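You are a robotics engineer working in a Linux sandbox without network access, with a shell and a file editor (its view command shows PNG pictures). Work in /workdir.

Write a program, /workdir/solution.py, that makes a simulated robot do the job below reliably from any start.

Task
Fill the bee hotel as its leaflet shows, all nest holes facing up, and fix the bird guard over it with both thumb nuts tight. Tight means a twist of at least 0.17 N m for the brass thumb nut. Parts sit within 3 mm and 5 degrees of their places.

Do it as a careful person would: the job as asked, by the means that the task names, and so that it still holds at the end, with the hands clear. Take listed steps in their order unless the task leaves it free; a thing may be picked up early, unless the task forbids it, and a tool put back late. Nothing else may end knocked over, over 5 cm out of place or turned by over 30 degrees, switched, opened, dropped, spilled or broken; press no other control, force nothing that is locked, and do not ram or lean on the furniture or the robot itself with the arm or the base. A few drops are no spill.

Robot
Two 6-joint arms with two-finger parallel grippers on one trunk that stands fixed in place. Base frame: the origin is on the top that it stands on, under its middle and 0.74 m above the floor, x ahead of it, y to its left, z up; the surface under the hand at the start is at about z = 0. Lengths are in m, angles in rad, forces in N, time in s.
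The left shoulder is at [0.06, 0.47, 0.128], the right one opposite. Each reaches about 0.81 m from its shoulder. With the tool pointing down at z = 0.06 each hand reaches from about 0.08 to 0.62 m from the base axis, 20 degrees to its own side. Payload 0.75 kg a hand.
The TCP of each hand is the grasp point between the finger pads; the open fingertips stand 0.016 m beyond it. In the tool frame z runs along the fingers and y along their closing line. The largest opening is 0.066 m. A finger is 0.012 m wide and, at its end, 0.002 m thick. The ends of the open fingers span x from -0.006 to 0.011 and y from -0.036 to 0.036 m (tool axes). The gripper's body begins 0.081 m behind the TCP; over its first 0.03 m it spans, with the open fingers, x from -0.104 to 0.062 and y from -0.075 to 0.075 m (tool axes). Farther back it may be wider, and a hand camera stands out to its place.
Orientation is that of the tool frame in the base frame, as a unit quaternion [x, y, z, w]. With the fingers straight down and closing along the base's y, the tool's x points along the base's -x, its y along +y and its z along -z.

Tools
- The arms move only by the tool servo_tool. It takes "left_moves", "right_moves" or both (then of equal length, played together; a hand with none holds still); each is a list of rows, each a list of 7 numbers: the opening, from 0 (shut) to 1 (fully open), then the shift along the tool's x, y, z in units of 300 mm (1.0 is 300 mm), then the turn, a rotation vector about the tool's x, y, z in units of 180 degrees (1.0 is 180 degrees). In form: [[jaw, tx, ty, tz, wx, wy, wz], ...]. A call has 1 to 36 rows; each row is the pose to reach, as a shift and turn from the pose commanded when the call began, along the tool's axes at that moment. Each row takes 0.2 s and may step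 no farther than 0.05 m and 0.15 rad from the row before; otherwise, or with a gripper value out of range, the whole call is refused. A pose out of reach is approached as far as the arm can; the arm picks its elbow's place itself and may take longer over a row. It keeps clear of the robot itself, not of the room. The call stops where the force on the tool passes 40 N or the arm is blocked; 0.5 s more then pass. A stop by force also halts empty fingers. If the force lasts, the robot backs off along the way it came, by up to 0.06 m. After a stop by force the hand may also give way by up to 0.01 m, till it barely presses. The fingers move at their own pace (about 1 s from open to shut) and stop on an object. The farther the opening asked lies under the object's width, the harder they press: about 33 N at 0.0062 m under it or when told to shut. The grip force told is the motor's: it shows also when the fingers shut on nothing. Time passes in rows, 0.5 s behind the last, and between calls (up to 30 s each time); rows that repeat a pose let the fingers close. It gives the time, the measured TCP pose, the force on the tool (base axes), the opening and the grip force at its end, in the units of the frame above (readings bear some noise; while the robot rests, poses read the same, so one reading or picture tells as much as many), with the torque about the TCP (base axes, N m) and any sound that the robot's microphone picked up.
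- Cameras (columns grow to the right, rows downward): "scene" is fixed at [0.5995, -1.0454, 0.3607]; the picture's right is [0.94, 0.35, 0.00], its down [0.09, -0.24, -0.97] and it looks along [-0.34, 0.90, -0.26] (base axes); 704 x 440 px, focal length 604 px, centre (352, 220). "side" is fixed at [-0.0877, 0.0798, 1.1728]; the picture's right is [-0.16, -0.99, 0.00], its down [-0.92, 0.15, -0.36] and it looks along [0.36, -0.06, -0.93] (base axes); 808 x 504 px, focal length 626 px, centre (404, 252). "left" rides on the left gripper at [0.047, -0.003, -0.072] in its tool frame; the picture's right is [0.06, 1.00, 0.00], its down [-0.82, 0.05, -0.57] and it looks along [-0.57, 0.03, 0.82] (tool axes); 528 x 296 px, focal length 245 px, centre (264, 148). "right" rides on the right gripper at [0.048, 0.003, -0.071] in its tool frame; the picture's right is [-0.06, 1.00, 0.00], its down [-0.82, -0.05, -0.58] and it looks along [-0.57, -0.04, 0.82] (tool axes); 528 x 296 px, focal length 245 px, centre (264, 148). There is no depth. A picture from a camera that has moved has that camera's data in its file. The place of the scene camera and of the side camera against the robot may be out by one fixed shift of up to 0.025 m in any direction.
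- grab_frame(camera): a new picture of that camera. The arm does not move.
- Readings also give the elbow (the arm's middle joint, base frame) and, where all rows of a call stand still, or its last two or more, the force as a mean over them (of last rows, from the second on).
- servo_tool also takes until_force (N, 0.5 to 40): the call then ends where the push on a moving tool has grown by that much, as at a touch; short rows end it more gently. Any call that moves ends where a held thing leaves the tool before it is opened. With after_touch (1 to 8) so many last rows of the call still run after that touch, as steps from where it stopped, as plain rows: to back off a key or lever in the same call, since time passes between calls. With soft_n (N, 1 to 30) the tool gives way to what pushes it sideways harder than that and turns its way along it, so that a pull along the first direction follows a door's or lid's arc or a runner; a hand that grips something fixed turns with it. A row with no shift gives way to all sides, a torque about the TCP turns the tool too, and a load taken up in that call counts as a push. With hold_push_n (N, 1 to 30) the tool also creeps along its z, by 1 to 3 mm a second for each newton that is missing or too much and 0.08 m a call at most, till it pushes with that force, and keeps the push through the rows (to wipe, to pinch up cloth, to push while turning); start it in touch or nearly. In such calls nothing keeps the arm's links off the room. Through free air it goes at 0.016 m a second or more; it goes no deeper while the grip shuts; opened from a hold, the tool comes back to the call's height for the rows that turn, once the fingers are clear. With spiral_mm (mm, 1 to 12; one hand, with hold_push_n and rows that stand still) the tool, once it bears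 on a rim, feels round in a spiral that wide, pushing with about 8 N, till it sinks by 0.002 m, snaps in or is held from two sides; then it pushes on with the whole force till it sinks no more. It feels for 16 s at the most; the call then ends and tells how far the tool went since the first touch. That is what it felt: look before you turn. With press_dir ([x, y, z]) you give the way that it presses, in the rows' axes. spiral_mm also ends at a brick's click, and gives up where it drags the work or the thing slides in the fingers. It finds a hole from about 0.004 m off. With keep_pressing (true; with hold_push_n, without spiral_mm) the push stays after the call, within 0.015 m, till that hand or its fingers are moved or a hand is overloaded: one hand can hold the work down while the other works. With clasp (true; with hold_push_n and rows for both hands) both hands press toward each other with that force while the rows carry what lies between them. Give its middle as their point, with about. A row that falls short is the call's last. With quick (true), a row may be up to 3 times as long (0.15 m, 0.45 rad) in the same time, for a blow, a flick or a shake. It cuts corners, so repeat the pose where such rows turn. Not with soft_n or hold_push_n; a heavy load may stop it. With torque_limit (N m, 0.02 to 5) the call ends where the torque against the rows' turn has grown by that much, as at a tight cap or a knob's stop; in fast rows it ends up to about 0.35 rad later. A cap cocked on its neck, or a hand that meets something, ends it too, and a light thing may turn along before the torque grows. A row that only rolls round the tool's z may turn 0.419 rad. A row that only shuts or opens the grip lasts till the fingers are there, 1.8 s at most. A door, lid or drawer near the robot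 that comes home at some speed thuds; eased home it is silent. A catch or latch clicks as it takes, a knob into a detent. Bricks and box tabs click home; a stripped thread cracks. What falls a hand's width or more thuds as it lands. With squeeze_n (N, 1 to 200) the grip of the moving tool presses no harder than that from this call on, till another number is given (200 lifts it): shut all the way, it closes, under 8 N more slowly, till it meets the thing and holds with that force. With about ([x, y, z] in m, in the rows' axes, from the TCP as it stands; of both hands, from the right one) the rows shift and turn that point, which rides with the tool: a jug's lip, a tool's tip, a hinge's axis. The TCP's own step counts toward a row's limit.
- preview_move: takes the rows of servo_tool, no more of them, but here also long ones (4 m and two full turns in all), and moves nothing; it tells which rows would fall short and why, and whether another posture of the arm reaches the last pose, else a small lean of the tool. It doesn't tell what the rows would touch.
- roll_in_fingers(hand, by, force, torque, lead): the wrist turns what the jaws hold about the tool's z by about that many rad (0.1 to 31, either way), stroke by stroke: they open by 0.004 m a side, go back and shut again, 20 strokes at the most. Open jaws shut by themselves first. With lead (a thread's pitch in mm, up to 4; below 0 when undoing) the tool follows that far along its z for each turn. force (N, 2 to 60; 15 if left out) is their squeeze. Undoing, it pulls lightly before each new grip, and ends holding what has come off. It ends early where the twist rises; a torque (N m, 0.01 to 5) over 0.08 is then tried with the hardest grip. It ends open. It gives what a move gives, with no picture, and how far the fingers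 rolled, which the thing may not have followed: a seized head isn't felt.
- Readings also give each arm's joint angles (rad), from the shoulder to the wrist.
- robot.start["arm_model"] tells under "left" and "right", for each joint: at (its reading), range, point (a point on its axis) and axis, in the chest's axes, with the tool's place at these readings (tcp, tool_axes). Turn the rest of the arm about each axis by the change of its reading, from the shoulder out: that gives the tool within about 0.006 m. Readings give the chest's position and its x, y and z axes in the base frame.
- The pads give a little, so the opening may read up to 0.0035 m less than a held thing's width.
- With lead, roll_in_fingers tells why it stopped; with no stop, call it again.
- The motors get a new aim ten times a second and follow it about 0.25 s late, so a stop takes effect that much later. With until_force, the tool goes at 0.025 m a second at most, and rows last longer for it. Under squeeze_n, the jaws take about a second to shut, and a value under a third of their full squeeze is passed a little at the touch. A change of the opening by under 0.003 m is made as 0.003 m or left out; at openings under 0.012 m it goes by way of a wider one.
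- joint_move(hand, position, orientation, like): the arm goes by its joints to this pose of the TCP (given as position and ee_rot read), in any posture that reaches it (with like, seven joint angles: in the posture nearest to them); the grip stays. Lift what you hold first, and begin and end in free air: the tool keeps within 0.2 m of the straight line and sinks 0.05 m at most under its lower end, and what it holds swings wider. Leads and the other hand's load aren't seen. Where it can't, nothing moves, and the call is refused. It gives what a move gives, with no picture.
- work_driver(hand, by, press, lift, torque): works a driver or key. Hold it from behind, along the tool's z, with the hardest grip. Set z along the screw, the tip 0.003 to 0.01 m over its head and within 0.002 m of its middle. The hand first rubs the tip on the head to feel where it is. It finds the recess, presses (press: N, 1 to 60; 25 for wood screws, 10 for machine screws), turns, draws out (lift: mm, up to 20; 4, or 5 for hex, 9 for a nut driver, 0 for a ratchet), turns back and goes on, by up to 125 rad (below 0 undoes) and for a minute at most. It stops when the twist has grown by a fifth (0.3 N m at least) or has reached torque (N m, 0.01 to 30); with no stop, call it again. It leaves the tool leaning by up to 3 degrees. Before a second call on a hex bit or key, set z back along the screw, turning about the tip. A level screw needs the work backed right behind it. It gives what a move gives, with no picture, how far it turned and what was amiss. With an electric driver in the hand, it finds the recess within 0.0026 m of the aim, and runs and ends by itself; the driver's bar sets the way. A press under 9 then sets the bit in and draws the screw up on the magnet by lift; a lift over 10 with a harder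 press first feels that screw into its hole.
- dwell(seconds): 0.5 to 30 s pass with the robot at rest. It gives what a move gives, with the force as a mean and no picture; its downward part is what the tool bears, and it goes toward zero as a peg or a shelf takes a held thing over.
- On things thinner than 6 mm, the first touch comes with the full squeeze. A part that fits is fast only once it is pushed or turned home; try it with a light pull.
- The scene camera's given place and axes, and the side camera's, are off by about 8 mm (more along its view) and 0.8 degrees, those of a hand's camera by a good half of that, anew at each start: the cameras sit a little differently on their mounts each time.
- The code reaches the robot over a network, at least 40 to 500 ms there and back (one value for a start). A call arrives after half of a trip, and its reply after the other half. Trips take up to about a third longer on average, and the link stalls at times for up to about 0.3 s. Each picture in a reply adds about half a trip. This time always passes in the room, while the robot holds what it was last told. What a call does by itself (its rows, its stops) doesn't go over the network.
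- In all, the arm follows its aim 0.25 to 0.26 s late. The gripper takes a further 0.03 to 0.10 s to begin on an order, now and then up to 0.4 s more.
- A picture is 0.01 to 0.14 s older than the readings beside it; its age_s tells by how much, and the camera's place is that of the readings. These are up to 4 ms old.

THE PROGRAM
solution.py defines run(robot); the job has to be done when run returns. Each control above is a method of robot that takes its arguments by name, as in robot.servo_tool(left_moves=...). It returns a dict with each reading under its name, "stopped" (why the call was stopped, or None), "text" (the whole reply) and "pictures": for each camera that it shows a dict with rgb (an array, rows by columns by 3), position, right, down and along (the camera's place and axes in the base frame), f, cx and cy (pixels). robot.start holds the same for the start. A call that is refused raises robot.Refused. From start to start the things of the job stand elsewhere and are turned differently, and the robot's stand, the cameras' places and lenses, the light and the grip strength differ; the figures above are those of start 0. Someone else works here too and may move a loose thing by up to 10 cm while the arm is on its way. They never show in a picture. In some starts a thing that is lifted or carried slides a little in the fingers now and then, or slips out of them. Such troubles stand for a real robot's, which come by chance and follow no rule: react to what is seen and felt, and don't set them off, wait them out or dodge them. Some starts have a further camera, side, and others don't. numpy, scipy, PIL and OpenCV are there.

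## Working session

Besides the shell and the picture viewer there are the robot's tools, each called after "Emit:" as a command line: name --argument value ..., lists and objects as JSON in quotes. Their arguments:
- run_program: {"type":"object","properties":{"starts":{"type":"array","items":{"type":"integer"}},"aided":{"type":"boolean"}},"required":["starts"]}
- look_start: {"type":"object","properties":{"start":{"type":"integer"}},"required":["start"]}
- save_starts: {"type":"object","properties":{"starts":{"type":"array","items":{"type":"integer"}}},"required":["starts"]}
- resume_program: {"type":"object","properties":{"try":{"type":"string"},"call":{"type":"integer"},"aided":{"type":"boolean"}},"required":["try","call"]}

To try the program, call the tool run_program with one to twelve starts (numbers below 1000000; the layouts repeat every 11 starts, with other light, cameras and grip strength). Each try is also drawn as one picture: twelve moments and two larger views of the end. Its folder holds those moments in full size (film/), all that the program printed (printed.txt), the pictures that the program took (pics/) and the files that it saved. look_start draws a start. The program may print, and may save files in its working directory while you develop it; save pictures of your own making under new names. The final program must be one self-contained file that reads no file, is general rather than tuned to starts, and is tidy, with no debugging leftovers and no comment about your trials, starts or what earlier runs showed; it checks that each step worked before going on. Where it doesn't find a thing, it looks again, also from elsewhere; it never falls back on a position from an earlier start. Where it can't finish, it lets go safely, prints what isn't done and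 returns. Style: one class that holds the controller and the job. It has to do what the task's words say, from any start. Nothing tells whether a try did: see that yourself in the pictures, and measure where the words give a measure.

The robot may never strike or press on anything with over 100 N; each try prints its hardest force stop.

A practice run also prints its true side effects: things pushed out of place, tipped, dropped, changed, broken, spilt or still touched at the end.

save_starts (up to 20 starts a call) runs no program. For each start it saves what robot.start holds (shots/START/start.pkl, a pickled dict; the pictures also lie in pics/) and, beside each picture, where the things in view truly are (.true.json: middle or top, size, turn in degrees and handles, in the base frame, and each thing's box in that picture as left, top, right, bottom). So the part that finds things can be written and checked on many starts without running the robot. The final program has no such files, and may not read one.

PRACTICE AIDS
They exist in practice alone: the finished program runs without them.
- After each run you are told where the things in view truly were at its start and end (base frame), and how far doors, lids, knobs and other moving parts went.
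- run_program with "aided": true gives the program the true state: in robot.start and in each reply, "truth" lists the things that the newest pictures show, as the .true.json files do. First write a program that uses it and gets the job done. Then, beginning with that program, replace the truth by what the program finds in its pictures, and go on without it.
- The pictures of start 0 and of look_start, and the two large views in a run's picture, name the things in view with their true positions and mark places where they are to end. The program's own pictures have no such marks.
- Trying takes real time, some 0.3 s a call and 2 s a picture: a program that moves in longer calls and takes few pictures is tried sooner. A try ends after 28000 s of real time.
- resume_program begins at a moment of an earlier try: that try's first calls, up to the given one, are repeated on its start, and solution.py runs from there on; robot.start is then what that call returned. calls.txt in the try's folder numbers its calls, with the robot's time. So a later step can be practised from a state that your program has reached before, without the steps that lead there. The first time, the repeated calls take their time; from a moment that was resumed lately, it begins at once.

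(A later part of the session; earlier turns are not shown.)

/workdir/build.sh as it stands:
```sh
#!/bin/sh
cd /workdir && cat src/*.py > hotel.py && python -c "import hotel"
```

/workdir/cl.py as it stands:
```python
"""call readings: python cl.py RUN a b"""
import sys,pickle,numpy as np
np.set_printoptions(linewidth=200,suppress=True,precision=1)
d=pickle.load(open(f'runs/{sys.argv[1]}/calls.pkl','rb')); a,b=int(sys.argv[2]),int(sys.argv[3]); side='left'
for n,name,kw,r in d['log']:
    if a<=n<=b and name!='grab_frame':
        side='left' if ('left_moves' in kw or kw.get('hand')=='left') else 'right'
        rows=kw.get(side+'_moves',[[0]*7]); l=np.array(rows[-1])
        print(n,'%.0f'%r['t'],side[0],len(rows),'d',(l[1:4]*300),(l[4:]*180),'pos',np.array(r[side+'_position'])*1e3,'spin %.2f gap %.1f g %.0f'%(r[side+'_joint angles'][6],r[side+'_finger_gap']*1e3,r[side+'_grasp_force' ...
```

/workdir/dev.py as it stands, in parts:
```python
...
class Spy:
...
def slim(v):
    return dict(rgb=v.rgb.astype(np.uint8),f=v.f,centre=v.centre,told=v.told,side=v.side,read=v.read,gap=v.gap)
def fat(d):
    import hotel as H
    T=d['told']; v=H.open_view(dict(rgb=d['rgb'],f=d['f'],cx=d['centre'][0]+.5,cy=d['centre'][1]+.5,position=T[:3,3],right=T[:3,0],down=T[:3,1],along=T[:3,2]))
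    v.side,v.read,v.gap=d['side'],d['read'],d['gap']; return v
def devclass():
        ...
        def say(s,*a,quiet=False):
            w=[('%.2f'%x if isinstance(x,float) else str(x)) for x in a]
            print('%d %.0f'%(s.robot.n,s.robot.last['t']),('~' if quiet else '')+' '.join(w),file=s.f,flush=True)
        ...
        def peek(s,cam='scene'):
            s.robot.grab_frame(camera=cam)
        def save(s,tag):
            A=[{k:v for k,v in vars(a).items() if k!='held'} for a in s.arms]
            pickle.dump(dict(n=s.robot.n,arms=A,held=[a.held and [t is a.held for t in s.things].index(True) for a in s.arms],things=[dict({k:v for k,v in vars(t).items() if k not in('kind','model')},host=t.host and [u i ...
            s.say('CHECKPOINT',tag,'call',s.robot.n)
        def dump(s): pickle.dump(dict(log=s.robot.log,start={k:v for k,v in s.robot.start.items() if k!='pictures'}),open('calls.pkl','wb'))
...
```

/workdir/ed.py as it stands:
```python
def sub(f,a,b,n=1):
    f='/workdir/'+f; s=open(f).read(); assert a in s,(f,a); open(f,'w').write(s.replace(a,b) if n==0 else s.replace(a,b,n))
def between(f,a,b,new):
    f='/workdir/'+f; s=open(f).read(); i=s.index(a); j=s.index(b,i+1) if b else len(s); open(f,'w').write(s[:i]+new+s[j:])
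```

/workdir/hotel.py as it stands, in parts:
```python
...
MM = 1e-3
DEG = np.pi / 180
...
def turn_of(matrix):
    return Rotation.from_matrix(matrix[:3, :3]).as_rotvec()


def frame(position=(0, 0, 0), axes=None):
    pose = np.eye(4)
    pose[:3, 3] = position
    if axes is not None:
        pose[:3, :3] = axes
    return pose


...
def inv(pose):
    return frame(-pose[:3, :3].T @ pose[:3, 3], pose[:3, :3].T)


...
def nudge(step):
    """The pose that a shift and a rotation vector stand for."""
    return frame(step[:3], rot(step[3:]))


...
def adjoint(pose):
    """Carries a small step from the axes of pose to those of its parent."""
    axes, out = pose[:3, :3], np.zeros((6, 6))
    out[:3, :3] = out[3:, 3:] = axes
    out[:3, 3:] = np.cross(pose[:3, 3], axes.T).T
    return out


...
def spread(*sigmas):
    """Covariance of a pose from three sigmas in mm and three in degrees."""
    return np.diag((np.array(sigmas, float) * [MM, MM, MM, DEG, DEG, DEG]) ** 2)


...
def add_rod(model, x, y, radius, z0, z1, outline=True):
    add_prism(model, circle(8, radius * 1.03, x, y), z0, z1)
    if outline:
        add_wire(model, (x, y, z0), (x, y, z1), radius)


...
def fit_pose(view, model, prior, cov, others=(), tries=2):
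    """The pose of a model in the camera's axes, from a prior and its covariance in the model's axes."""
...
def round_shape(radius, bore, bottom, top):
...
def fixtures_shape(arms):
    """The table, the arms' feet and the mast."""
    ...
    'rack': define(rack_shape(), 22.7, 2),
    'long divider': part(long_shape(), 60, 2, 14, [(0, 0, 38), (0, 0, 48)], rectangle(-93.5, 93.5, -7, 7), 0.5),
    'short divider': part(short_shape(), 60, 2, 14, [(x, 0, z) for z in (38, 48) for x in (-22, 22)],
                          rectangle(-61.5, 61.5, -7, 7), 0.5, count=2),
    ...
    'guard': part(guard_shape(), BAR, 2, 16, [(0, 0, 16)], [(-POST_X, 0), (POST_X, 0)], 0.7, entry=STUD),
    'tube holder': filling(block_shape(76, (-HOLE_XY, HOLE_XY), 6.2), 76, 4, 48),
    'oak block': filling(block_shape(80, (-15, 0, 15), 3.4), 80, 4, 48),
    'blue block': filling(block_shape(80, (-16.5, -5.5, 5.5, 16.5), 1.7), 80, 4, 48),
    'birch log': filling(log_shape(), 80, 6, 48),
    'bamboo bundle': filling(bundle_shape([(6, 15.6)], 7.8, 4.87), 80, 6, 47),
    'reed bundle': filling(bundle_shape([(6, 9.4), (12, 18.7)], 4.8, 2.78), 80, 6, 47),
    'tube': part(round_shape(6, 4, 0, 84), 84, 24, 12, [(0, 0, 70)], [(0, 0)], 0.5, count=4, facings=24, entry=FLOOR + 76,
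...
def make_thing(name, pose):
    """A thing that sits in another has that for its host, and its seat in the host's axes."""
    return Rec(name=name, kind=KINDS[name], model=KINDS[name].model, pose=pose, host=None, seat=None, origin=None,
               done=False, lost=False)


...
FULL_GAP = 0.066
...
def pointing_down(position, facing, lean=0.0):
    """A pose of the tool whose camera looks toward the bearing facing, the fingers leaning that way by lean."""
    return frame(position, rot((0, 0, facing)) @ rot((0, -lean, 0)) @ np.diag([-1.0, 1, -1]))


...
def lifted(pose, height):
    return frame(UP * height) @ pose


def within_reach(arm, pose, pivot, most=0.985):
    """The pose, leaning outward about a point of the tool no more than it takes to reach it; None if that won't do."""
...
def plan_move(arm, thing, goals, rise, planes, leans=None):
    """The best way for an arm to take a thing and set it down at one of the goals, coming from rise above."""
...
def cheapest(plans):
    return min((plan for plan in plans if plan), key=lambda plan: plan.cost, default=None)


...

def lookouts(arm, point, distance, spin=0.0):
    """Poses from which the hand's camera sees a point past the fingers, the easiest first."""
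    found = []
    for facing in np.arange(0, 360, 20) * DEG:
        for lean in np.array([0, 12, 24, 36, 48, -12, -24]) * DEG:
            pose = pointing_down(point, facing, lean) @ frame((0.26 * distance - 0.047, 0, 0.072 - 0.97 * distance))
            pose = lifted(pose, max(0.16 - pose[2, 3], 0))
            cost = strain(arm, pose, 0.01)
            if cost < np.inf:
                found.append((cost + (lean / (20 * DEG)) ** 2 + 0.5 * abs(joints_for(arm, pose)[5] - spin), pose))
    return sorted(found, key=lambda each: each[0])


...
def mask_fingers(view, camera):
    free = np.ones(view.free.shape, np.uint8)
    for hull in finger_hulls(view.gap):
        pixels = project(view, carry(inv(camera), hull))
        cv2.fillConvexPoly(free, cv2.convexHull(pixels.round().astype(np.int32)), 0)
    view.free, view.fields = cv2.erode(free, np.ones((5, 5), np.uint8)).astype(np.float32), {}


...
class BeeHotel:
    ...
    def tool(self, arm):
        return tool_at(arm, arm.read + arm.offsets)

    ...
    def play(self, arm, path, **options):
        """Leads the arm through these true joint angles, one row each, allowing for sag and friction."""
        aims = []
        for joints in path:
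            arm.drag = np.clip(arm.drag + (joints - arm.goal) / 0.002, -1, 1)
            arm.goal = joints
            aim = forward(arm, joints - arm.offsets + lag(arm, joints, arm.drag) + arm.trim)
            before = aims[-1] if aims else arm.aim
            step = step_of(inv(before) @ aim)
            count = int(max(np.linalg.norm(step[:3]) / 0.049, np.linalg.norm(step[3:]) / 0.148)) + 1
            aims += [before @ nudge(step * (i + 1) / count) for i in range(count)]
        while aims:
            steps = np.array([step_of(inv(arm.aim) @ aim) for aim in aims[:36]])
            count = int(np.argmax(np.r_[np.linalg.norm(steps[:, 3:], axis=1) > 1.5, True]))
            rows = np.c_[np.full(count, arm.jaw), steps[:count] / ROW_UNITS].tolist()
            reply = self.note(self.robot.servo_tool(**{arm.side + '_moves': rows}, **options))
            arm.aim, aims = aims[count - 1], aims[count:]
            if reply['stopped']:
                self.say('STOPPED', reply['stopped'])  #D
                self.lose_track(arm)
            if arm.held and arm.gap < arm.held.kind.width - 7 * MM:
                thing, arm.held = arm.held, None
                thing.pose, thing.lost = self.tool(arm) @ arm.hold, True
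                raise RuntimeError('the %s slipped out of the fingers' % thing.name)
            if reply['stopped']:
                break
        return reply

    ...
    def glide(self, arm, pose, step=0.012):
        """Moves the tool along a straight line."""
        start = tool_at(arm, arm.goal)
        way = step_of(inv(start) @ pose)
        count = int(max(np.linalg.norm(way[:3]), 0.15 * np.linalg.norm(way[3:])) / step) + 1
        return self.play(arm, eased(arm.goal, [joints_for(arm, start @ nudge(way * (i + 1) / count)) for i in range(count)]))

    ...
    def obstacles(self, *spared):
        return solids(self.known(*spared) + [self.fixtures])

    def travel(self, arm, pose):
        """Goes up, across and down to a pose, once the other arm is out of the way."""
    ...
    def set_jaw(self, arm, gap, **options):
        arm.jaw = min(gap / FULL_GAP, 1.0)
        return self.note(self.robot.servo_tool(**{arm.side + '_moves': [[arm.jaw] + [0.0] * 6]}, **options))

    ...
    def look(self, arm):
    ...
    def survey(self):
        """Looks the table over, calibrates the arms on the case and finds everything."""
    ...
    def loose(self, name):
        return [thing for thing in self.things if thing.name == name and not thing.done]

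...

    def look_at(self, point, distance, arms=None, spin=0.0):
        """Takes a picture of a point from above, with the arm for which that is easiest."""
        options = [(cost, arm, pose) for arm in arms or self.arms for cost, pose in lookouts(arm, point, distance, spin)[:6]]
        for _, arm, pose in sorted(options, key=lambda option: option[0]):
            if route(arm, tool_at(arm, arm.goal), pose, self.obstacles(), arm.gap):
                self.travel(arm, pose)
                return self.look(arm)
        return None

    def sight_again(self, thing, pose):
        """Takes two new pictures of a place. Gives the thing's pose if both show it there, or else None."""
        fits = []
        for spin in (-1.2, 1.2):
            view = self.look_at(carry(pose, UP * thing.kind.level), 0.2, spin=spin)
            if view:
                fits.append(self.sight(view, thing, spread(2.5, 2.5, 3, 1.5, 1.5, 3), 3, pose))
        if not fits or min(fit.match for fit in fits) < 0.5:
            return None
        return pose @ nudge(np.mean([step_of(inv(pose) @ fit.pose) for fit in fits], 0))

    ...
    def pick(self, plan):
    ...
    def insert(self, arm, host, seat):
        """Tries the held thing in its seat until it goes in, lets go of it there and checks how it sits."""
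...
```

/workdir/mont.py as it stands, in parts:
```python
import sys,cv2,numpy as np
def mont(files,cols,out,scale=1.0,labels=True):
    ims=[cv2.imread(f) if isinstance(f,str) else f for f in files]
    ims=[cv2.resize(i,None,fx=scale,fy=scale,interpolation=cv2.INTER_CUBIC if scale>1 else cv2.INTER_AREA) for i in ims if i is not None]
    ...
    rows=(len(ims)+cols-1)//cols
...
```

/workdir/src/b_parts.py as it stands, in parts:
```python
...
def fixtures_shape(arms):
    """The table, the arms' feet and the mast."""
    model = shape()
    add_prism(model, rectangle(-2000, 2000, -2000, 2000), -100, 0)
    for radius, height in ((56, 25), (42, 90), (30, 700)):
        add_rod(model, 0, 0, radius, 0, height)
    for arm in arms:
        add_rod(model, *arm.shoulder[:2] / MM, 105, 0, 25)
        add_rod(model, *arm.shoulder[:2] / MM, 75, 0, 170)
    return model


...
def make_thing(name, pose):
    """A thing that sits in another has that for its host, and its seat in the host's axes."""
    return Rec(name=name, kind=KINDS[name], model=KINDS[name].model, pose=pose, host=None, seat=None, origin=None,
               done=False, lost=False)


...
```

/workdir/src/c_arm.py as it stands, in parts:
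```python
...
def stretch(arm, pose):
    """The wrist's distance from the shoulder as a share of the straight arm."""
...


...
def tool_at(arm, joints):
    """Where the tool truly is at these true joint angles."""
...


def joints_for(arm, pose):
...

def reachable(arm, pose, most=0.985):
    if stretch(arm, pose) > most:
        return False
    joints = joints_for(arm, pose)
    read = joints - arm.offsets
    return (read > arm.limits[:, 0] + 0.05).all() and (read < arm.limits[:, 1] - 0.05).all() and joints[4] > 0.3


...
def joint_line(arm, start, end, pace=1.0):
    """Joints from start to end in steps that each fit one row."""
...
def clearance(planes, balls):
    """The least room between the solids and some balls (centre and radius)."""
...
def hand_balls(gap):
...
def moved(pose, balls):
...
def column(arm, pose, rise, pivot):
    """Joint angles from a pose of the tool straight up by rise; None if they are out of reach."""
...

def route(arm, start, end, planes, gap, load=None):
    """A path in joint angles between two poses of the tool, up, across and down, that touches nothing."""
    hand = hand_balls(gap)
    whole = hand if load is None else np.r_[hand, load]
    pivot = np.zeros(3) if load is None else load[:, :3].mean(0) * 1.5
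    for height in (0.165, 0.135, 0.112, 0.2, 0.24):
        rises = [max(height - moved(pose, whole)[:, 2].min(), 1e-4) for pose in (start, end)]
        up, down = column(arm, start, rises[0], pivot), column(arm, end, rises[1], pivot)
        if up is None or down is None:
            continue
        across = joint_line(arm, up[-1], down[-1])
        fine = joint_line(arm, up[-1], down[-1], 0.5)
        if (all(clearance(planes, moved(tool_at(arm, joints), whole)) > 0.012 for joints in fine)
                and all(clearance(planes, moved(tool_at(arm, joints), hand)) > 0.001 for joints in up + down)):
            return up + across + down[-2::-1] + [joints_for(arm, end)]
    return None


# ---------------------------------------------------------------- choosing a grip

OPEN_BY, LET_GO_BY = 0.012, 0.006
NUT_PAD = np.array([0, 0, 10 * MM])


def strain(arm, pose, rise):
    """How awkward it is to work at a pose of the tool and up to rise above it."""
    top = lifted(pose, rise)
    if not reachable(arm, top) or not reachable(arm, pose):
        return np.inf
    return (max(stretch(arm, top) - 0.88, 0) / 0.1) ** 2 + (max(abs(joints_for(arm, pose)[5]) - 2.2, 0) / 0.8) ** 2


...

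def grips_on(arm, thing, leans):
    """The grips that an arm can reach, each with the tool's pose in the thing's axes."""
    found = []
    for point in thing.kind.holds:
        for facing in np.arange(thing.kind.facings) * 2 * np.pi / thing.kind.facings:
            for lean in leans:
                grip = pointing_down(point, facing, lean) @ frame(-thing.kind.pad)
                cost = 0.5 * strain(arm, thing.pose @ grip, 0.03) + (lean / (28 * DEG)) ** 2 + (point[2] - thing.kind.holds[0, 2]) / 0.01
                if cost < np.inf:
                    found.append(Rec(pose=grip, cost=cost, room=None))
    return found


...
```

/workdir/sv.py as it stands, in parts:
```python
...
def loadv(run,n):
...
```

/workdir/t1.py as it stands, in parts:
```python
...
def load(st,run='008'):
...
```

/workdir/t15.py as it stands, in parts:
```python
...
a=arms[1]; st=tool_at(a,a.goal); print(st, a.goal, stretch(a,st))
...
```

View /workdir/v/a.png

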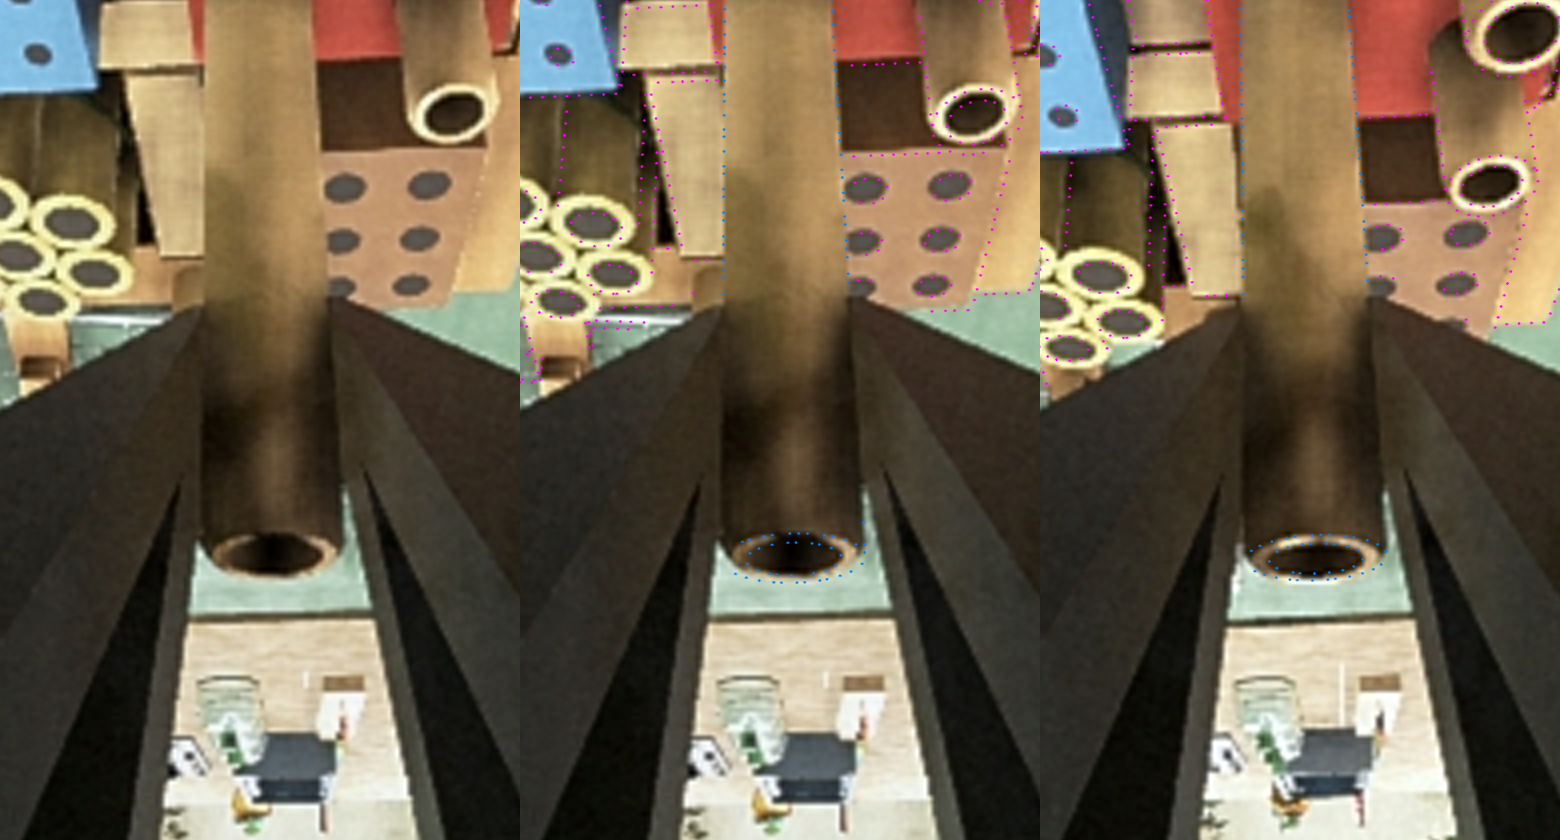

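```bash
cd /workdir && cat > t18.py <<'E'
import sv,cv2,glob,pickle,numpy as np,re
from hotel import *
np.set_printoptions(precision=2,suppress=True,linewidth=170)
V=[]
for s in range(11,17):
    run=f'017_start{s}'; first=False
    for l in open(f'runs/{run}/log.txt'):
        w=l.split()
        if len(w)>3 and w[2]=='STEP': first=0 if w[3]=='tube' and w[4]!='holder' else 9; lean=w[6] if first==0 else 0
        if len(w)>3 and w[2]=='held' and first<2:
            v=sv.loadv(run,w[0])
            if first==0: h=v.mount@inv(v.camera)@v.held.pose
            V.append((s,int(w[0]),int(lean),v,h,first)); first+=1
print(len(V))
for r,L,b in ((5.8,84,4),(5.9,84,4),(6,84,4),(6.1,84,4),(5.9,84,4.2),(5.9,84,3.8)):
    M=round_shape(r,b,0,L); R=[]
    for s,n,lean,v,h,k in V:
        lever=adjoint(inv(h)@frame(v.held.kind.pad)); p=inv(v.mount)@h
        f=fit_pose(v,M,p,lever@spread(1,.4,2,.6,2,2)@lever.T,[],1)
        d=(v.mount@f.pose)[:3,3]-h[:3,3]; down=-h[:3,2]; fx=np.cross([0,1,0],down)
        R.append((lean,f.match,d@fx*1e3,d[1]*1e3,k))
    R=np.array(R)
    print(r,L,b,*[ '| lean<%d'%hi+str(R[(R[:,0]>=lo)&(R[:,0]<hi),1:4].mean(0))+' sd %.2f'%R[(R[:,0]>=lo)&(R[:,0]<hi),2].std() for lo,hi in((0,15),(15,25),(25,60))])
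E
python t18.py
```

```text
40
5.8 84 4 | lean<15[ 0.72  0.39 -0.1 ] sd 0.85 | lean<25[0.74 1.36 0.31] sd 1.34 | lean<60[0.85 2.63 0.36] sd 1.02
5.9 84 4 | lean<15[ 0.73  0.05 -0.09] sd 0.87 | lean<25[0.75 1.09 0.34] sd 1.60 | lean<60[0.84 1.29 0.3 ] sd 0.79
6 84 4 | lean<15[ 0.73 -0.34 -0.12] sd 0.79 | lean<25[0.76 0.41 0.35] sd 1.49 | lean<60[0.84 0.27 0.26] sd 0.59
6.1 84 4 | lean<15[ 0.71 -0.6  -0.11] sd 0.82 | lean<25[0.74 0.4  0.45] sd 2.04 | lean<60[ 0.83 -0.54  0.24] sd 0.63
5.9 84 4.2 | lean<15[ 0.73  0.11 -0.1 ] sd 1.07 | lean<25[0.74 0.96 0.32] sd 1.43 | lean<60[0.86 1.37 0.32] sd 0.79
5.9 84 3.8 | lean<15[ 0.7   0.1  -0.07] sd 1.01 | lean<25[0.72 1.07 0.34] sd 1.58 | lean<60[0.82 1.49 0.31] sd 1.00
```

```bash
cd /workdir && cat > t19.py <<'E'
import re,glob,sys
for run in sys.argv[1:] or sorted(glob.glob('runs/01[1-9]_*')):
    k=0;out=[];n=0
    try: L=open(run+'/log.txt').readlines()
    except: continue
    for l in L:
        w=l.split()
        if len(w)<4: continue
        if w[2]=='STEP': name=w[3]; 
        if w[2]=='gripped': k=0; t0=float(w[1]); hit=False; n+=1
        if w[2]=='dipped': hit=True
        if w[2]=='held':
            v=[float(x) for x in re.search(r'\[(.*)\]',l)[1].split()]
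            if (abs(v[2])>2.5 or abs(v[4])>4 or abs(v[0])>4) and not hit: out.append('%s %s#%d t+%d %s'%(w[0],name,k,float(w[1])-t0,[round(v[i]) for i in(0,2,4)]))
            k+=1
        if 'slipped' in l: out.append('%s %s DROP#%d t+%d'%(w[0],name,k,float(w[1])-t0))
    print(run[5:],n,' | '.join(out))
E
python t19.py | cut -c1-420
```

```text
011_start1 28 627 tube#3 t+20 [4, -2, -5] | 699 tube#0 t+2 [1, 3, -1] | 892 guard#3 t+20 [-1, 0, 6] | 1308 guard#3 t+18 [-2, 0, 6] | 2052 guard#0 t+1 [1, 3, 0]
011_start5 16 446 tube#0 t+2 [-2, -4, 4] | 448 tube#1 t+7 [3, 3, -4] | 516 tube#0 t+2 [-2, -4, 3]
011_start8 16 87 long#1 t+6 [0, -7, 0] | 276 blue DROP#0 t+2 | 400 tube#3 t+19 [0, -5, -1] | 455 tube#1 t+7 [1, 3, -2] | 502 tube#3 t+35 [-5, -4, 4]Traceback (most recent call last):
  File "/workdir/t19.py", line 16, in <module>
    if 'slipped' in l: out.append('%s %s DROP#%d t+%d'%(w[0],name,k,float(w[1])-t0))
                                                                    ~~~~~^^^^^^
ValueError: could not convert string to float: "RuntimeError('the"
```

```bash
cd /workdir && sed -i "s/if 'slipped' in l:/if 'slipped' in l and w[1].isdigit():/" t19.py && python t19.py | tail -11 | cut -c1-420; python cl.py 017_start12 386 391 | cut -c1-200; python cl.py 011_start8 273 276 | cut -c1-200;  python cl.py 012_start8 686 692 | cut -c1-200
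```

```text
012_start8 1 
013_start5 1 
014_start5 0 
015_start5 0 
016_start5 2 
017_start11 21 
017_start12 10 188 short#1 t+7 [-3, -2, 4] | 368 oak#0 t+2 [0, -3, 0] | 370 oak#1 t+10 [0, -6, 0] | 391 oak DROP#1 t+5
017_start13 20 264 loft#1 t+10 [2, 3, -2] | 495 birch#1 t+8 [0, -6, 0] | 542 tube#2 t+8 [4, -1, -5]
017_start14 20 89 long#2 t+11 [-5, 0, 11] | 102 long#3 t+42 [5, -8, 1]
017_start15 17 
017_start16 16 88 long#1 t+10 [0, -7, 0] | 371 tube#1 t+7 [-2, -5, 1] | 511 tube#0 t+2 [0, -3, 0] | 522 tube#3 t+24 [0, 4, 0]
386 694 l 5 d [ 0.8 -0.3 25.2] [-0.  -0.1  0.9] pos [148.6 -32.   81.2] spin -1.00 gap 60.1 g 0 F [ 0.6 -4.1  5.5] Tz 0.05 
387 696 l 8 d [-0.7 -0.5  9. ] [-0.   0.  -0.6] pos [148.8 -31.4  71.8] spin -1.00 gap 60.1 g 0 F [ 2.7 -6.2  6.5] Tz 0.01 
388 697 l 1 d [0. 0. 0.] [0. 0. 0.] pos [148.8 -31.4  71.6] spin -1.00 gap 47.2 g 33 F [ 1.  -1.4  6.6] Tz -0.01 
389 699 l 5 d [ -1.2   2.1 -52.9] [-2.4 -1.5 -0. ] pos [147.4 -31.3  96.2] spin -0.99 gap 47.2 g 32 F [-0.5  1.3 -9.7] Tz 0.01 
391 702 l 20 d [ 269.2  -46.2 -115.6] [ -0.1   2.3 -45.1] pos [147.2 -28.3 231.9] spin -0.99 gap 0.0 g 24 F [  1.3 -11.6   6.9] Tz -0.02 stopped in row 8 (left hand): the held thing left the tool;  he
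273 476 r 5 d [-8.  -1.3 23.7] [-0.  -0.1 -0.2] pos [ 530.3 -146.6   81.8] spin 2.22 gap 60.1 g 0 F [4.6 3.  6.5] Tz 0.13 
274 478 r 8 d [-4.2  1.3  8. ] [-0.1 -0.   0.2] pos [ 529.3 -146.6   72.5] spin 2.21 gap 60.1 g 0 F [5.4 3.2 6.8] Tz 0.06 
275 480 r 1 d [0. 0. 0.] [0. 0. 0.] pos [ 529.2 -146.4   71.9] spin 2.21 gap 47.1 g 29 F [-6.2 -3.3  4.3] Tz 0.11 
276 482 r 5 d [ 20.9   0.7 -52.6] [-2.1  1.8 -0.5] pos [ 529.1 -147.6  100. ] spin 2.25 gap 0.0 g 21 F [-0.1 -0.5 -0.3] Tz 0.03 stopped in row 5 (right hand): the held thing left the tool;
686 1166 r 8 d [0.5 0.8 2. ] [ 0.  -0.   0.1] pos [ 160.6 -193.6   15.8] spin -0.52 gap 39.4 g 0 F [ 0.7  2.5 13.3] Tz 0.07 
687 1168 r 8 d [ 0.  -0.6  0.8] [-0.1 -0.1  0.2] pos [ 162.4 -193.5   15.8] spin -0.52 gap 39.4 g 0 F [ 1.7  3.9 19.1] Tz 0.1 
688 1170 r 8 d [-0.   0.2  0.6] [-0. -0. -0.] pos [ 162.6 -193.5   15.8] spin -0.54 gap 38.7 g 0 F [-1.   3.1 19.3] Tz 0.01 
689 1173 r 8 d [-0.   0.2  0.4] [0.  0.1 0. ] pos [ 162.  -193.3   15.8] spin -0.52 gap 38.7 g 0 F [ 1.1  3.3 21.5] Tz 0.05 
690 1175 r 8 d [0.  0.  0.4] [-0.  0. -0.] pos [ 161.3 -192.8   15.8] spin -0.52 gap 39.7 g 1 F [ 0.5  2.  22.1] Tz 0.11 
691 1176 r 1 d [0. 0. 0.] [0. 0. 0.] pos [ 160.8 -192.7   15.8] spin -0.52 gap 23.9 g 29 F [-0.8  0.6 22.5] Tz -0.08 
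692 1178 r 5 d [ -5.9  -2.  -37.1] [ 0.8 -1.6 -0.2] pos [ 160.9 -194.8   36.4] spin -0.53 gap 23.9 g 28 F [ -1.2  -0.9 -10.6] Tz 0.01 
```

```bash
cd /workdir && cp -r src old/src_017 && python - <<'E'
from ed import *
# routes round the mast
between('src/c_arm.py','def route(','# ---------------------------------------------------------------- choosing a grip','''def route(arm, start, end, planes, gap, load=None):
    """A path in joint angles between two poses of the tool, up, across and down, that touches nothing.
    Where the straight way across is barred, it swerves away from the mast."""
    hand = hand_balls(gap)
    whole = hand if load is None else np.r_[hand, load]
    pivot = np.zeros(3) if load is None else load[:, :3].mean(0) * 1.5

    def clear(path, balls, margin):
        return all(clearance(planes, moved(tool_at(arm, joints), balls)) > margin for joints in path)

    def legs(stops, pace):
        return [joints for a, b in zip(stops, stops[1:]) for joints in joint_line(arm, a, b, pace)]

    for swerve, margin in ((0, 0.012), (0.4, 0.006)):
        for height in (0.165, 0.135, 0.112, 0.2, 0.24)[:2 if swerve else None]:
            rises = [max(height - moved(pose, whole)[:, 2].min(), 1e-4) for pose in (start, end)]
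            up, down = column(arm, start, rises[0], pivot), column(arm, end, rises[1], pivot)
            if up is None or down is None:
                continue
            aside = [top - np.eye(6)[0] * arm.mirror * swerve for top in (up[-1], down[-1]) if swerve]
            stops = [up[-1]] + aside + [down[-1]]
            if clear(down + up, hand, 0.001) and clear(legs(stops, 0.5), whole, margin):
                return up + legs(stops, 1.0) + down[-2::-1] + [joints_for(arm, end)]
    return None


''')
sub('src/c_arm.py','''    return (max(stretch(arm, top) - 0.88, 0) / 0.1) ** 2 + (max(abs(joints_for(arm, pose)[5]) - 2.2, 0) / 0.8) ** 2
''','''    joints = joints_for(arm, pose)
    excess = np.array([(stretch(arm, top) - 0.88) / 0.1, (joints[2] - 2.5) / 0.2, (abs(joints[5]) - 2.2) / 0.8])
    return np.sum(np.maximum(excess, 0) ** 2)
''')
sub('src/b_parts.py','add_rod(model, *arm.shoulder[:2] / MM, 75, 0, 170)','add_rod(model, *arm.shoulder[:2] / MM, 85, 0, 170)')
sub('src/c_arm.py','''                cost = 0.5 * strain(arm, thing.pose @ grip, 0.03) + (lean / (28 * DEG)) ** 2 + (point[2] - thing.kind.holds[0, 2]) / 0.01
                if cost < np.inf:
                    found.append(Rec(pose=grip, cost=cost, room=None))
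''','''                cost = 0.5 * strain(arm, thing.pose @ grip, 0.03) + (lean / (28 * DEG)) ** 2
                if cost < np.inf:
                    cost += (point[2] - thing.kind.holds[0, 2]) / 0.01 + wariness(arm, thing, grip)
                    found.append(Rec(pose=grip, cost=cost, room=None))
''')
sub('src/c_arm.py','def grips_on(','''def wariness(arm, thing, grip):
    """What speaks against a grip for being like those that have been tried in vain."""
    return sum(2 * np.exp(-(np.linalg.norm(turn_of(inv(pose) @ thing.pose @ grip)) / 0.5) ** 2)
               for side, pose in thing.tried if side == arm.side)


def grips_on(''')
sub('src/b_parts.py','done=False, lost=False)','done=False, lost=False, tried=[])')
E
./build.sh && python t15.py 2>&1 | head -0; cat >> t15.py <<'E'
import time; t=time.time(); p=route(a,tool_at(a,a.goal),end,pl,0.037); print(len(p),time.time()-t)
E
python t15.py | tail -1
```

```text
22 0.0587313175201416
```

```bash
cd /workdir && python - <<'E'
from ed import *
between('src/c_arm.py','def lookouts(',None,'''def lookouts(arm, point, distance, spin=0.0, facings=np.arange(0, 360, 20) * DEG, slant=0.0):
    """Poses from which the hand's camera sees a point past the fingers, with their costs, the easiest first."""
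    found = []
    for facing in facings:
        for lean in np.array([0, 12, 24, 36, 48, -12, -24]) * DEG:
            pose = pointing_down(point, facing, lean) @ frame((0.26 * distance - 0.047, 0, 0.072 - 0.97 * distance))
            pose = lifted(pose, max(0.16 - pose[2, 3], 0))
            cost = strain(arm, pose, 0.01)
            if cost < np.inf:
                cost += ((lean - slant) / (20 * DEG)) ** 2
                found.append((cost + (0 if spin is None else 0.5 * abs(joints_for(arm, pose)[5] - spin)), arm, pose))
    return sorted(found, key=lambda each: each[0])
''')
between('src/e_job.py','    def look_at(','    def sight_again(','''    def look_from(self, options):
        """Takes a picture from the cheapest of these lookouts to which there is a way."""
        for _, arm, pose in sorted(options, key=lambda option: option[0])[:12]:
            if route(arm, tool_at(arm, arm.goal), pose, self.obstacles(arm.held), arm.gap):
                self.travel(arm, pose)
                return self.look(arm)
        return None

    def look_at(self, point, distance, arms=None, spin=0.0):
        return self.look_from([option for arm in arms or self.free_arms() for option in lookouts(arm, point, distance, spin)])

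    def look_round(self, point):
        """Takes slanting pictures of a point from all sides that the arms can reach."""
        sides = [[option for arm in self.free_arms() for option in lookouts(arm, point, 0.26, None, [facing], 24 * DEG)]
                 for facing in np.arange(0, 360, 45) * DEG]
        sides = [sorted(options, key=lambda option: option[0]) for options in sides if options]
        sides.sort(key=lambda options: (options[0][1].side, joints_for(*options[0][1:])[5]))
        return [view for view in map(self.look_from, sides) if view]

    def free_arms(self):
        """The arms that hold nothing, with their fingers opened out of the camera's way."""
        arms = [arm for arm in self.arms if not arm.held]
        for arm in arms:
            if arm.jaw < 0.3:
                self.set_jaw(arm, FULL_GAP)
        return arms

''')
sub('src/e_job.py','''            if reply['stopped']:
                self.say('STOPPED', reply['stopped'])  #D
''','''            if 'out of reach' in reply['text']:
                reply = dict(reply, stopped=reply['stopped'] or 'the pose is out of reach')
            if reply['stopped']:
                self.say('STOPPED', reply['stopped'])  #D
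''')
E
./build.sh; cat > solution.py <<'E'
import sys,traceback,os,pickle
sys.path.insert(0,'/workdir')
from hotel import *
from dev import *
def run(robot):
    Dev,resumed=devclass(); B=Dev(robot); st=int(os.getcwd().split('start')[-1]); rng=np.random.default_rng(st)
    B.survey(); B.save(0); spots=[]
    names=[['long divider','oak block','tube','nut','birch log','loft'],['short divider','reed bundle','tube','nut','blue block','guard'],['tube holder','bamboo bundle','short divider','tube','nut','long divider']][st%3]
    for name in names:
      try:
        plan=cheapest(plan_move(a,t,[t.pose],0.03,B.obstacles(t)) for t in B.loose(name) if not t.lost for a in B.arms)
        arm,t=plan.arm,plan.thing
        B.pick(plan); h=rng.uniform(0.06,0.13)
        P=within_reach(arm,lifted(tool_at(arm,arm.goal),h),np.zeros(3)); B.glide(arm,P@nudge([0,0,0,0,rng.uniform(-.12,.12),0]))
        t.pose=B.tool(arm)@arm.hold; arm.held=None; t.lost=True; arm.jaw=1.0
        B.glide(arm,within_reach(arm,frame(np.r_[rng.normal(size=2)*0.02,0.01])@P,np.zeros(3)))
        V=B.look_round(np.r_[t.pose[:2,3],0.03]); B.peek()
        B.say('DROP',name,h,len(V))
        pickle.dump(dict(name=name,index=[u is t for u in B.things].index(True),views=[dict(slim(v),camera=v.camera,mount=B.arms[v.side=='right'].camera) for v in V]),open('drop_%d.pkl'%B.robot.n,'wb')); B.save('d%d'%B.robot.n)
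      except Exception: B.say(traceback.format_exc())
    B.dump()
E
```

```text
(no output)
```

Emit:
run_program --starts '[0,1,2,3]'

```text
start 0: the program ran to its end; ended at 612 s after 265 calls; force stops 0; side effects: none; picture: runs/018_start0/film.png
truly, at the start (base frame, m): bee hotel case middle [0.344, -0.012, 0.069], turned -88.0 degrees; long divider middle [0.172, 0.292, 0.03], turned -90.0 degrees; short divider middle [0.244, -0.251, 0.03], turned -69.0 degrees; short divider middle [0.259, -0.422, 0.03], turned -76.0 degrees; drilled oak block middle [0.459, -0.31, 0.04], turned -75.0 degrees; tube holder middle [0.387, -0.575, 0.038], turned 67.0 degrees; drilled birch log middle [0.518, 0.027, 0.04], turned 8.0 degrees; bamboo bundle middle [0.348, -0.486, 0.04], turned -88.0 degrees; drilled blue block middle [0.532, -0.137, 0.04], turned -26.0 degrees; reed bundle middle [0.337, -0.322, 0.04], turned -1.0 degrees; card nest tube middle [0.177, -0.111, 0.047], turned -103.0 degrees; card nest tube middle [0.168, -0.152, 0.047], turned -103.0 degrees; card nest tube middle [0.158, -0.192, 0.047], turned -103.0 degrees; card nest tube middle [0.148, -0.233, 0.047], turned -103.0 degrees; lacewing loft middle [0.317, 0.301, 0.042], turned -89.0 degrees; bird guard middle [0.46, 0.265, 0.01], turned -84.0 degrees
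truly, at the end (base frame, m):

start 1: the program ran to its end; ended at 387 s after 205 calls; force stops 0; side effects: none; picture: runs/018_start1/film.png
truly, at the start (base frame, m): bee hotel case middle [0.249, 0.12, 0.069], turned 180.0 degrees; long divider middle [0.228, 0.367, 0.03], turned -81.0 degrees; short divider middle [0.36, -0.15, 0.03], turned -92.0 degrees; short divider middle [0.271, -0.306, 0.03], turned -127.0 degrees; drilled oak block middle [0.628, -0.198, 0.04], turned -6.0 degrees; tube holder middle [0.463, -0.416, 0.038], turned 155.0 degrees; drilled birch log middle [0.466, 0.05, 0.04], turned -83.0 degrees; bamboo bundle middle [0.534, -0.194, 0.04], turned -74.0 degrees; drilled blue block middle [0.435, -0.077, 0.04], turned 27.0 degrees; reed bundle middle [0.467, -0.295, 0.04], turned 62.0 degrees; card nest tube middle [0.265, -0.035, 0.047], turned -93.0 degrees; card nest tube middle [0.263, -0.077, 0.047], turned -93.0 degrees; card nest tube middle [0.261, -0.119, 0.047], turned -93.0 degrees; card nest tube middle [0.258, -0.161, 0.047], turned -93.0 degrees; lacewing loft middle [0.327, 0.407, 0.042], turned -92.0 degrees; bird guard middle [0.447, 0.38, 0.01], turned -85.0 degrees
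truly, at the end (base frame, m): bee hotel case middle [0.249, 0.12, 0.069], turned 180.0 degrees; long divider middle [0.228, 0.367, 0.03], turned -81.0 degrees; short divider middle [0.339, -0.178, 0.007], turned -99.0 degrees; short divider middle [0.271, -0.306, 0.03], turned -127.0 degrees; drilled oak block middle [0.628, -0.198, 0.04], turned -6.0 degrees; tube holder middle [0.463, -0.416, 0.038], turned 155.0 degrees; drilled birch log middle [0.466, 0.05, 0.04], turned -83.0 degrees; bamboo bundle middle [0.537, -0.193, 0.04], turned -74.0 degrees; drilled blue block middle [0.435, -0.077, 0.04], turned 27.0 degrees; reed bundle middle [0.487, -0.196, 0.024], turned -164.0 degrees; card nest tube middle [0.265, -0.036, 0.047], turned -93.0 degrees; card nest tube middle [0.263, -0.078, 0.047], turned -93.0 degrees; card nest tube middle [0.26, -0.12, 0.047], turned -93.0 degrees; card nest tube middle [0.257, -0.204, 0.022], turned 113.0 degrees; lacewing loft middle [0.327, 0.407, 0.042], turned -92.0 degrees; bird guard middle [0.447, 0.38, 0.01], turned -85.0 degrees

start 2: the program ran to its end; ended at 542 s after 260 calls; force stops 0; side effects: none; picture: runs/018_start2/film.png
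truly, at the start (base frame, m): bee hotel case middle [0.362, 0.125, 0.069], turned -91.0 degrees; long divider middle [0.218, 0.368, 0.03], turned -90.0 degrees; short divider middle [0.403, -0.117, 0.03], turned -88.0 degrees; short divider middle [0.369, -0.272, 0.03], turned -85.0 degrees; drilled oak block middle [0.572, -0.12, 0.04], turned 5.0 degrees; tube holder middle [0.455, -0.27, 0.038], turned -43.0 degrees; drilled birch log middle [0.442, -0.41, 0.04], turned 52.0 degrees; bamboo bundle middle [0.557, 0.099, 0.04], turned 19.0 degrees; drilled blue block middle [0.196, 0.006, 0.04], turned -109.0 degrees; reed bundle middle [0.546, -0.339, 0.04], turned 76.0 degrees; card nest tube middle [0.273, -0.112, 0.047], turned -98.0 degrees; card nest tube middle [0.267, -0.154, 0.047], turned -98.0 degrees; card nest tube middle [0.261, -0.195, 0.047], turned -98.0 degrees; card nest tube middle [0.255, -0.237, 0.047], turned -98.0 degrees; lacewing loft middle [0.109, 0.232, 0.042], turned 125.0 degrees; bird guard middle [0.368, 0.459, 0.01], turned 113.0 degrees
truly, at the end (base frame, m): bee hotel case middle [0.362, 0.125, 0.069], turned -91.0 degrees; long divider middle [0.215, 0.367, 0.03], turned -91.0 degrees; short divider middle [0.444, -0.132, 0.007], turned -81.0 degrees; short divider middle [0.369, -0.272, 0.03], turned -85.0 degrees; drilled oak block middle [0.573, -0.122, 0.04], turned 8.0 degrees; tube holder middle [0.501, -0.219, 0.024], turned -48.0 degrees; drilled birch log middle [0.442, -0.41, 0.04], turned 52.0 degrees; bamboo bundle middle [0.531, -0.05, 0.024], turned 100.0 degrees; drilled blue block middle [0.196, 0.006, 0.04], turned -109.0 degrees; reed bundle middle [0.546, -0.339, 0.04], turned 76.0 degrees; card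 nest tube middle [0.273, -0.112, 0.047], turned -98.0 degrees; card nest tube middle [0.267, -0.154, 0.047], turned -98.0 degrees; card nest tube middle [0.261, -0.195, 0.047], turned -98.0 degrees; card nest tube middle [0.255, -0.237, 0.047], turned -109.0 degrees; lacewing loft middle [0.109, 0.232, 0.042], turned 125.0 degrees; bird guard middle [0.368, 0.459, 0.01], turned 113.0 degrees

start 3: the program ran to its end; ended at 435 s after 233 calls; force stops 0; side effects: none; picture: runs/018_start3/film.png
truly, at the start (base frame, m): bee hotel case middle [0.359, 0.109, 0.069], turned -91.0 degrees; long divider middle [0.272, 0.354, 0.03], turned -111.0 degrees; short divider middle [0.372, -0.143, 0.03], turned -89.0 degrees; short divider middle [0.318, -0.293, 0.03], turned -89.0 degrees; drilled oak block middle [0.391, -0.446, 0.04], turned 92.0 degrees; tube holder middle [0.547, -0.378, 0.038], turned 178.0 degrees; drilled birch log middle [0.374, -0.339, 0.04], turned 11.0 degrees; bamboo bundle middle [0.455, -0.169, 0.04], turned 147.0 degrees; drilled blue block middle [0.573, -0.184, 0.04], turned -125.0 degrees; reed bundle middle [0.097, -0.253, 0.04], turned 124.0 degrees; card nest tube middle [0.27, -0.114, 0.047], turned -99.0 degrees; card nest tube middle [0.264, -0.156, 0.047], turned -99.0 degrees; card nest tube middle [0.257, -0.197, 0.047], turned -99.0 degrees; card nest tube middle [0.251, -0.239, 0.047], turned -99.0 degrees; lacewing loft middle [0.162, 0.194, 0.042], turned 98.0 degrees; bird guard middle [0.406, 0.408, 0.01], turned -98.0 degrees
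truly, at the end (base frame, m): bee hotel case middle [0.359, 0.109, 0.069], turned -91.0 degrees; long divider middle [0.249, 0.368, 0.007], turned -113.0 degrees; short divider middle [0.376, -0.139, 0.03], turned -84.0 degrees; short divider middle [0.274, -0.29, 0.021], turned -101.0 degrees; drilled oak block middle [0.452, -0.48, 0.04], turned 93.0 degrees; tube holder middle [0.547, -0.378, 0.038], turned 178.0 degrees; drilled birch log middle [0.379, -0.233, 0.023], turned -128.0 degrees; bamboo bundle middle [0.455, -0.169, 0.04], turned 147.0 degrees; drilled blue block middle [0.573, -0.184, 0.04], turned -125.0 degrees; reed bundle middle [0.097, -0.253, 0.04], turned 124.0 degrees; card nest tube middle [0.269, -0.115, 0.047], turned -100.0 degrees; card nest tube middle [0.262, -0.156, 0.047], turned -100.0 degrees; card nest tube middle [0.255, -0.198, 0.047], turned -100.0 degrees; card nest tube middle [0.248, -0.239, 0.047], turned -99.0 degrees; lacewing loft middle [0.182, 0.192, 0.042], turned 108.0 degrees; bird guard middle [0.406, 0.408, 0.01], turned -98.0 degrees
```

```bash
cd /workdir && grep -h -A8 -E "DROP|Trace" runs/018_start*/log.txt | grep -E "DROP|Error" | cut -c1-120; cat > dv.py <<'E'
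import pickle,glob,numpy as np,cv2
import hotel as H
from dev import fat
def drops(pat='018_start*'):
    return sorted(glob.glob(f'runs/{pat}/drop_*.pkl'),key=lambda f:(f.split('/')[1],int(f.split('_')[-1][:-4])))
def load(f):
    D=pickle.load(open(f,'rb')); S=pickle.load(open(f.replace('drop_','state_d'),'rb')); V=[]
    for d in D['views']:
        v=fat(d); v.camera=d['camera']; v.mount=d['mount']; H.mask_fingers(v,v.mount); V.append(v)
    T=[]
    for d in S['things']:
        t=H.make_thing(d['name'],d['pose']); vars(t).update(d); T.append(t)
    for t in T: t.host=t.host and T[t.host-1]
    arms=[H.Rec(**a) for a in S['arms']]
    for a in arms: a.held=None
    return H.Rec(name=D['name'],thing=T[D['index']],things=T,views=V,arms=arms,fixtures=H.Rec(model=H.fixtures_shape(arms),pose=np.eye(4)),file=f)
E
python - <<'E'
from dv import *
from mont import mont
ims=[]
for f in drops():
    d=load(f); v=d.views[len(d.views)//2]
    im=v.rgb[:,:,::-1].astype(np.uint8)[:220,70:460].copy(); cv2.putText(im,f[9:16].replace('/','')+d.name,(3,14),0,.5,(0,0,255),1); ims.append(im)
mont(ims,4,'v/a.png',labels=False)
E
```

```text
102 234 DROP long divider 0.10 8
133 304 DROP oak block 0.12 8
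171 397 DROP tube 0.10 8
201 465 DROP nut 0.12 8
233 540 DROP birch log 0.12 5
265 611 DROP loft 0.06 8
104 194 DROP short divider 0.10 7
134 245 DROP reed bundle 0.08 8
171 318 DROP tube 0.10 8
    raise RuntimeError('no clear way for the %s arm' % arm.side)
99 202 DROP tube holder 0.08 8
135 278 DROP bamboo bundle 0.10 7
166 342 DROP short divider 0.08 7
193 394 DROP tube 0.09 7
228 474 DROP nut 0.13 8
260 541 DROP long divider 0.08 8
98 176 DROP long divider 0.07 8
    raise RuntimeError('the %s is not where it was' % thing.name)
RuntimeError: the oak block is not where it was
133 240 DROP tube 0.07 8
165 304 DROP nut 0.11 7
195 356 DROP birch log 0.09 8
233 435 DROP loft 0.08 8
```

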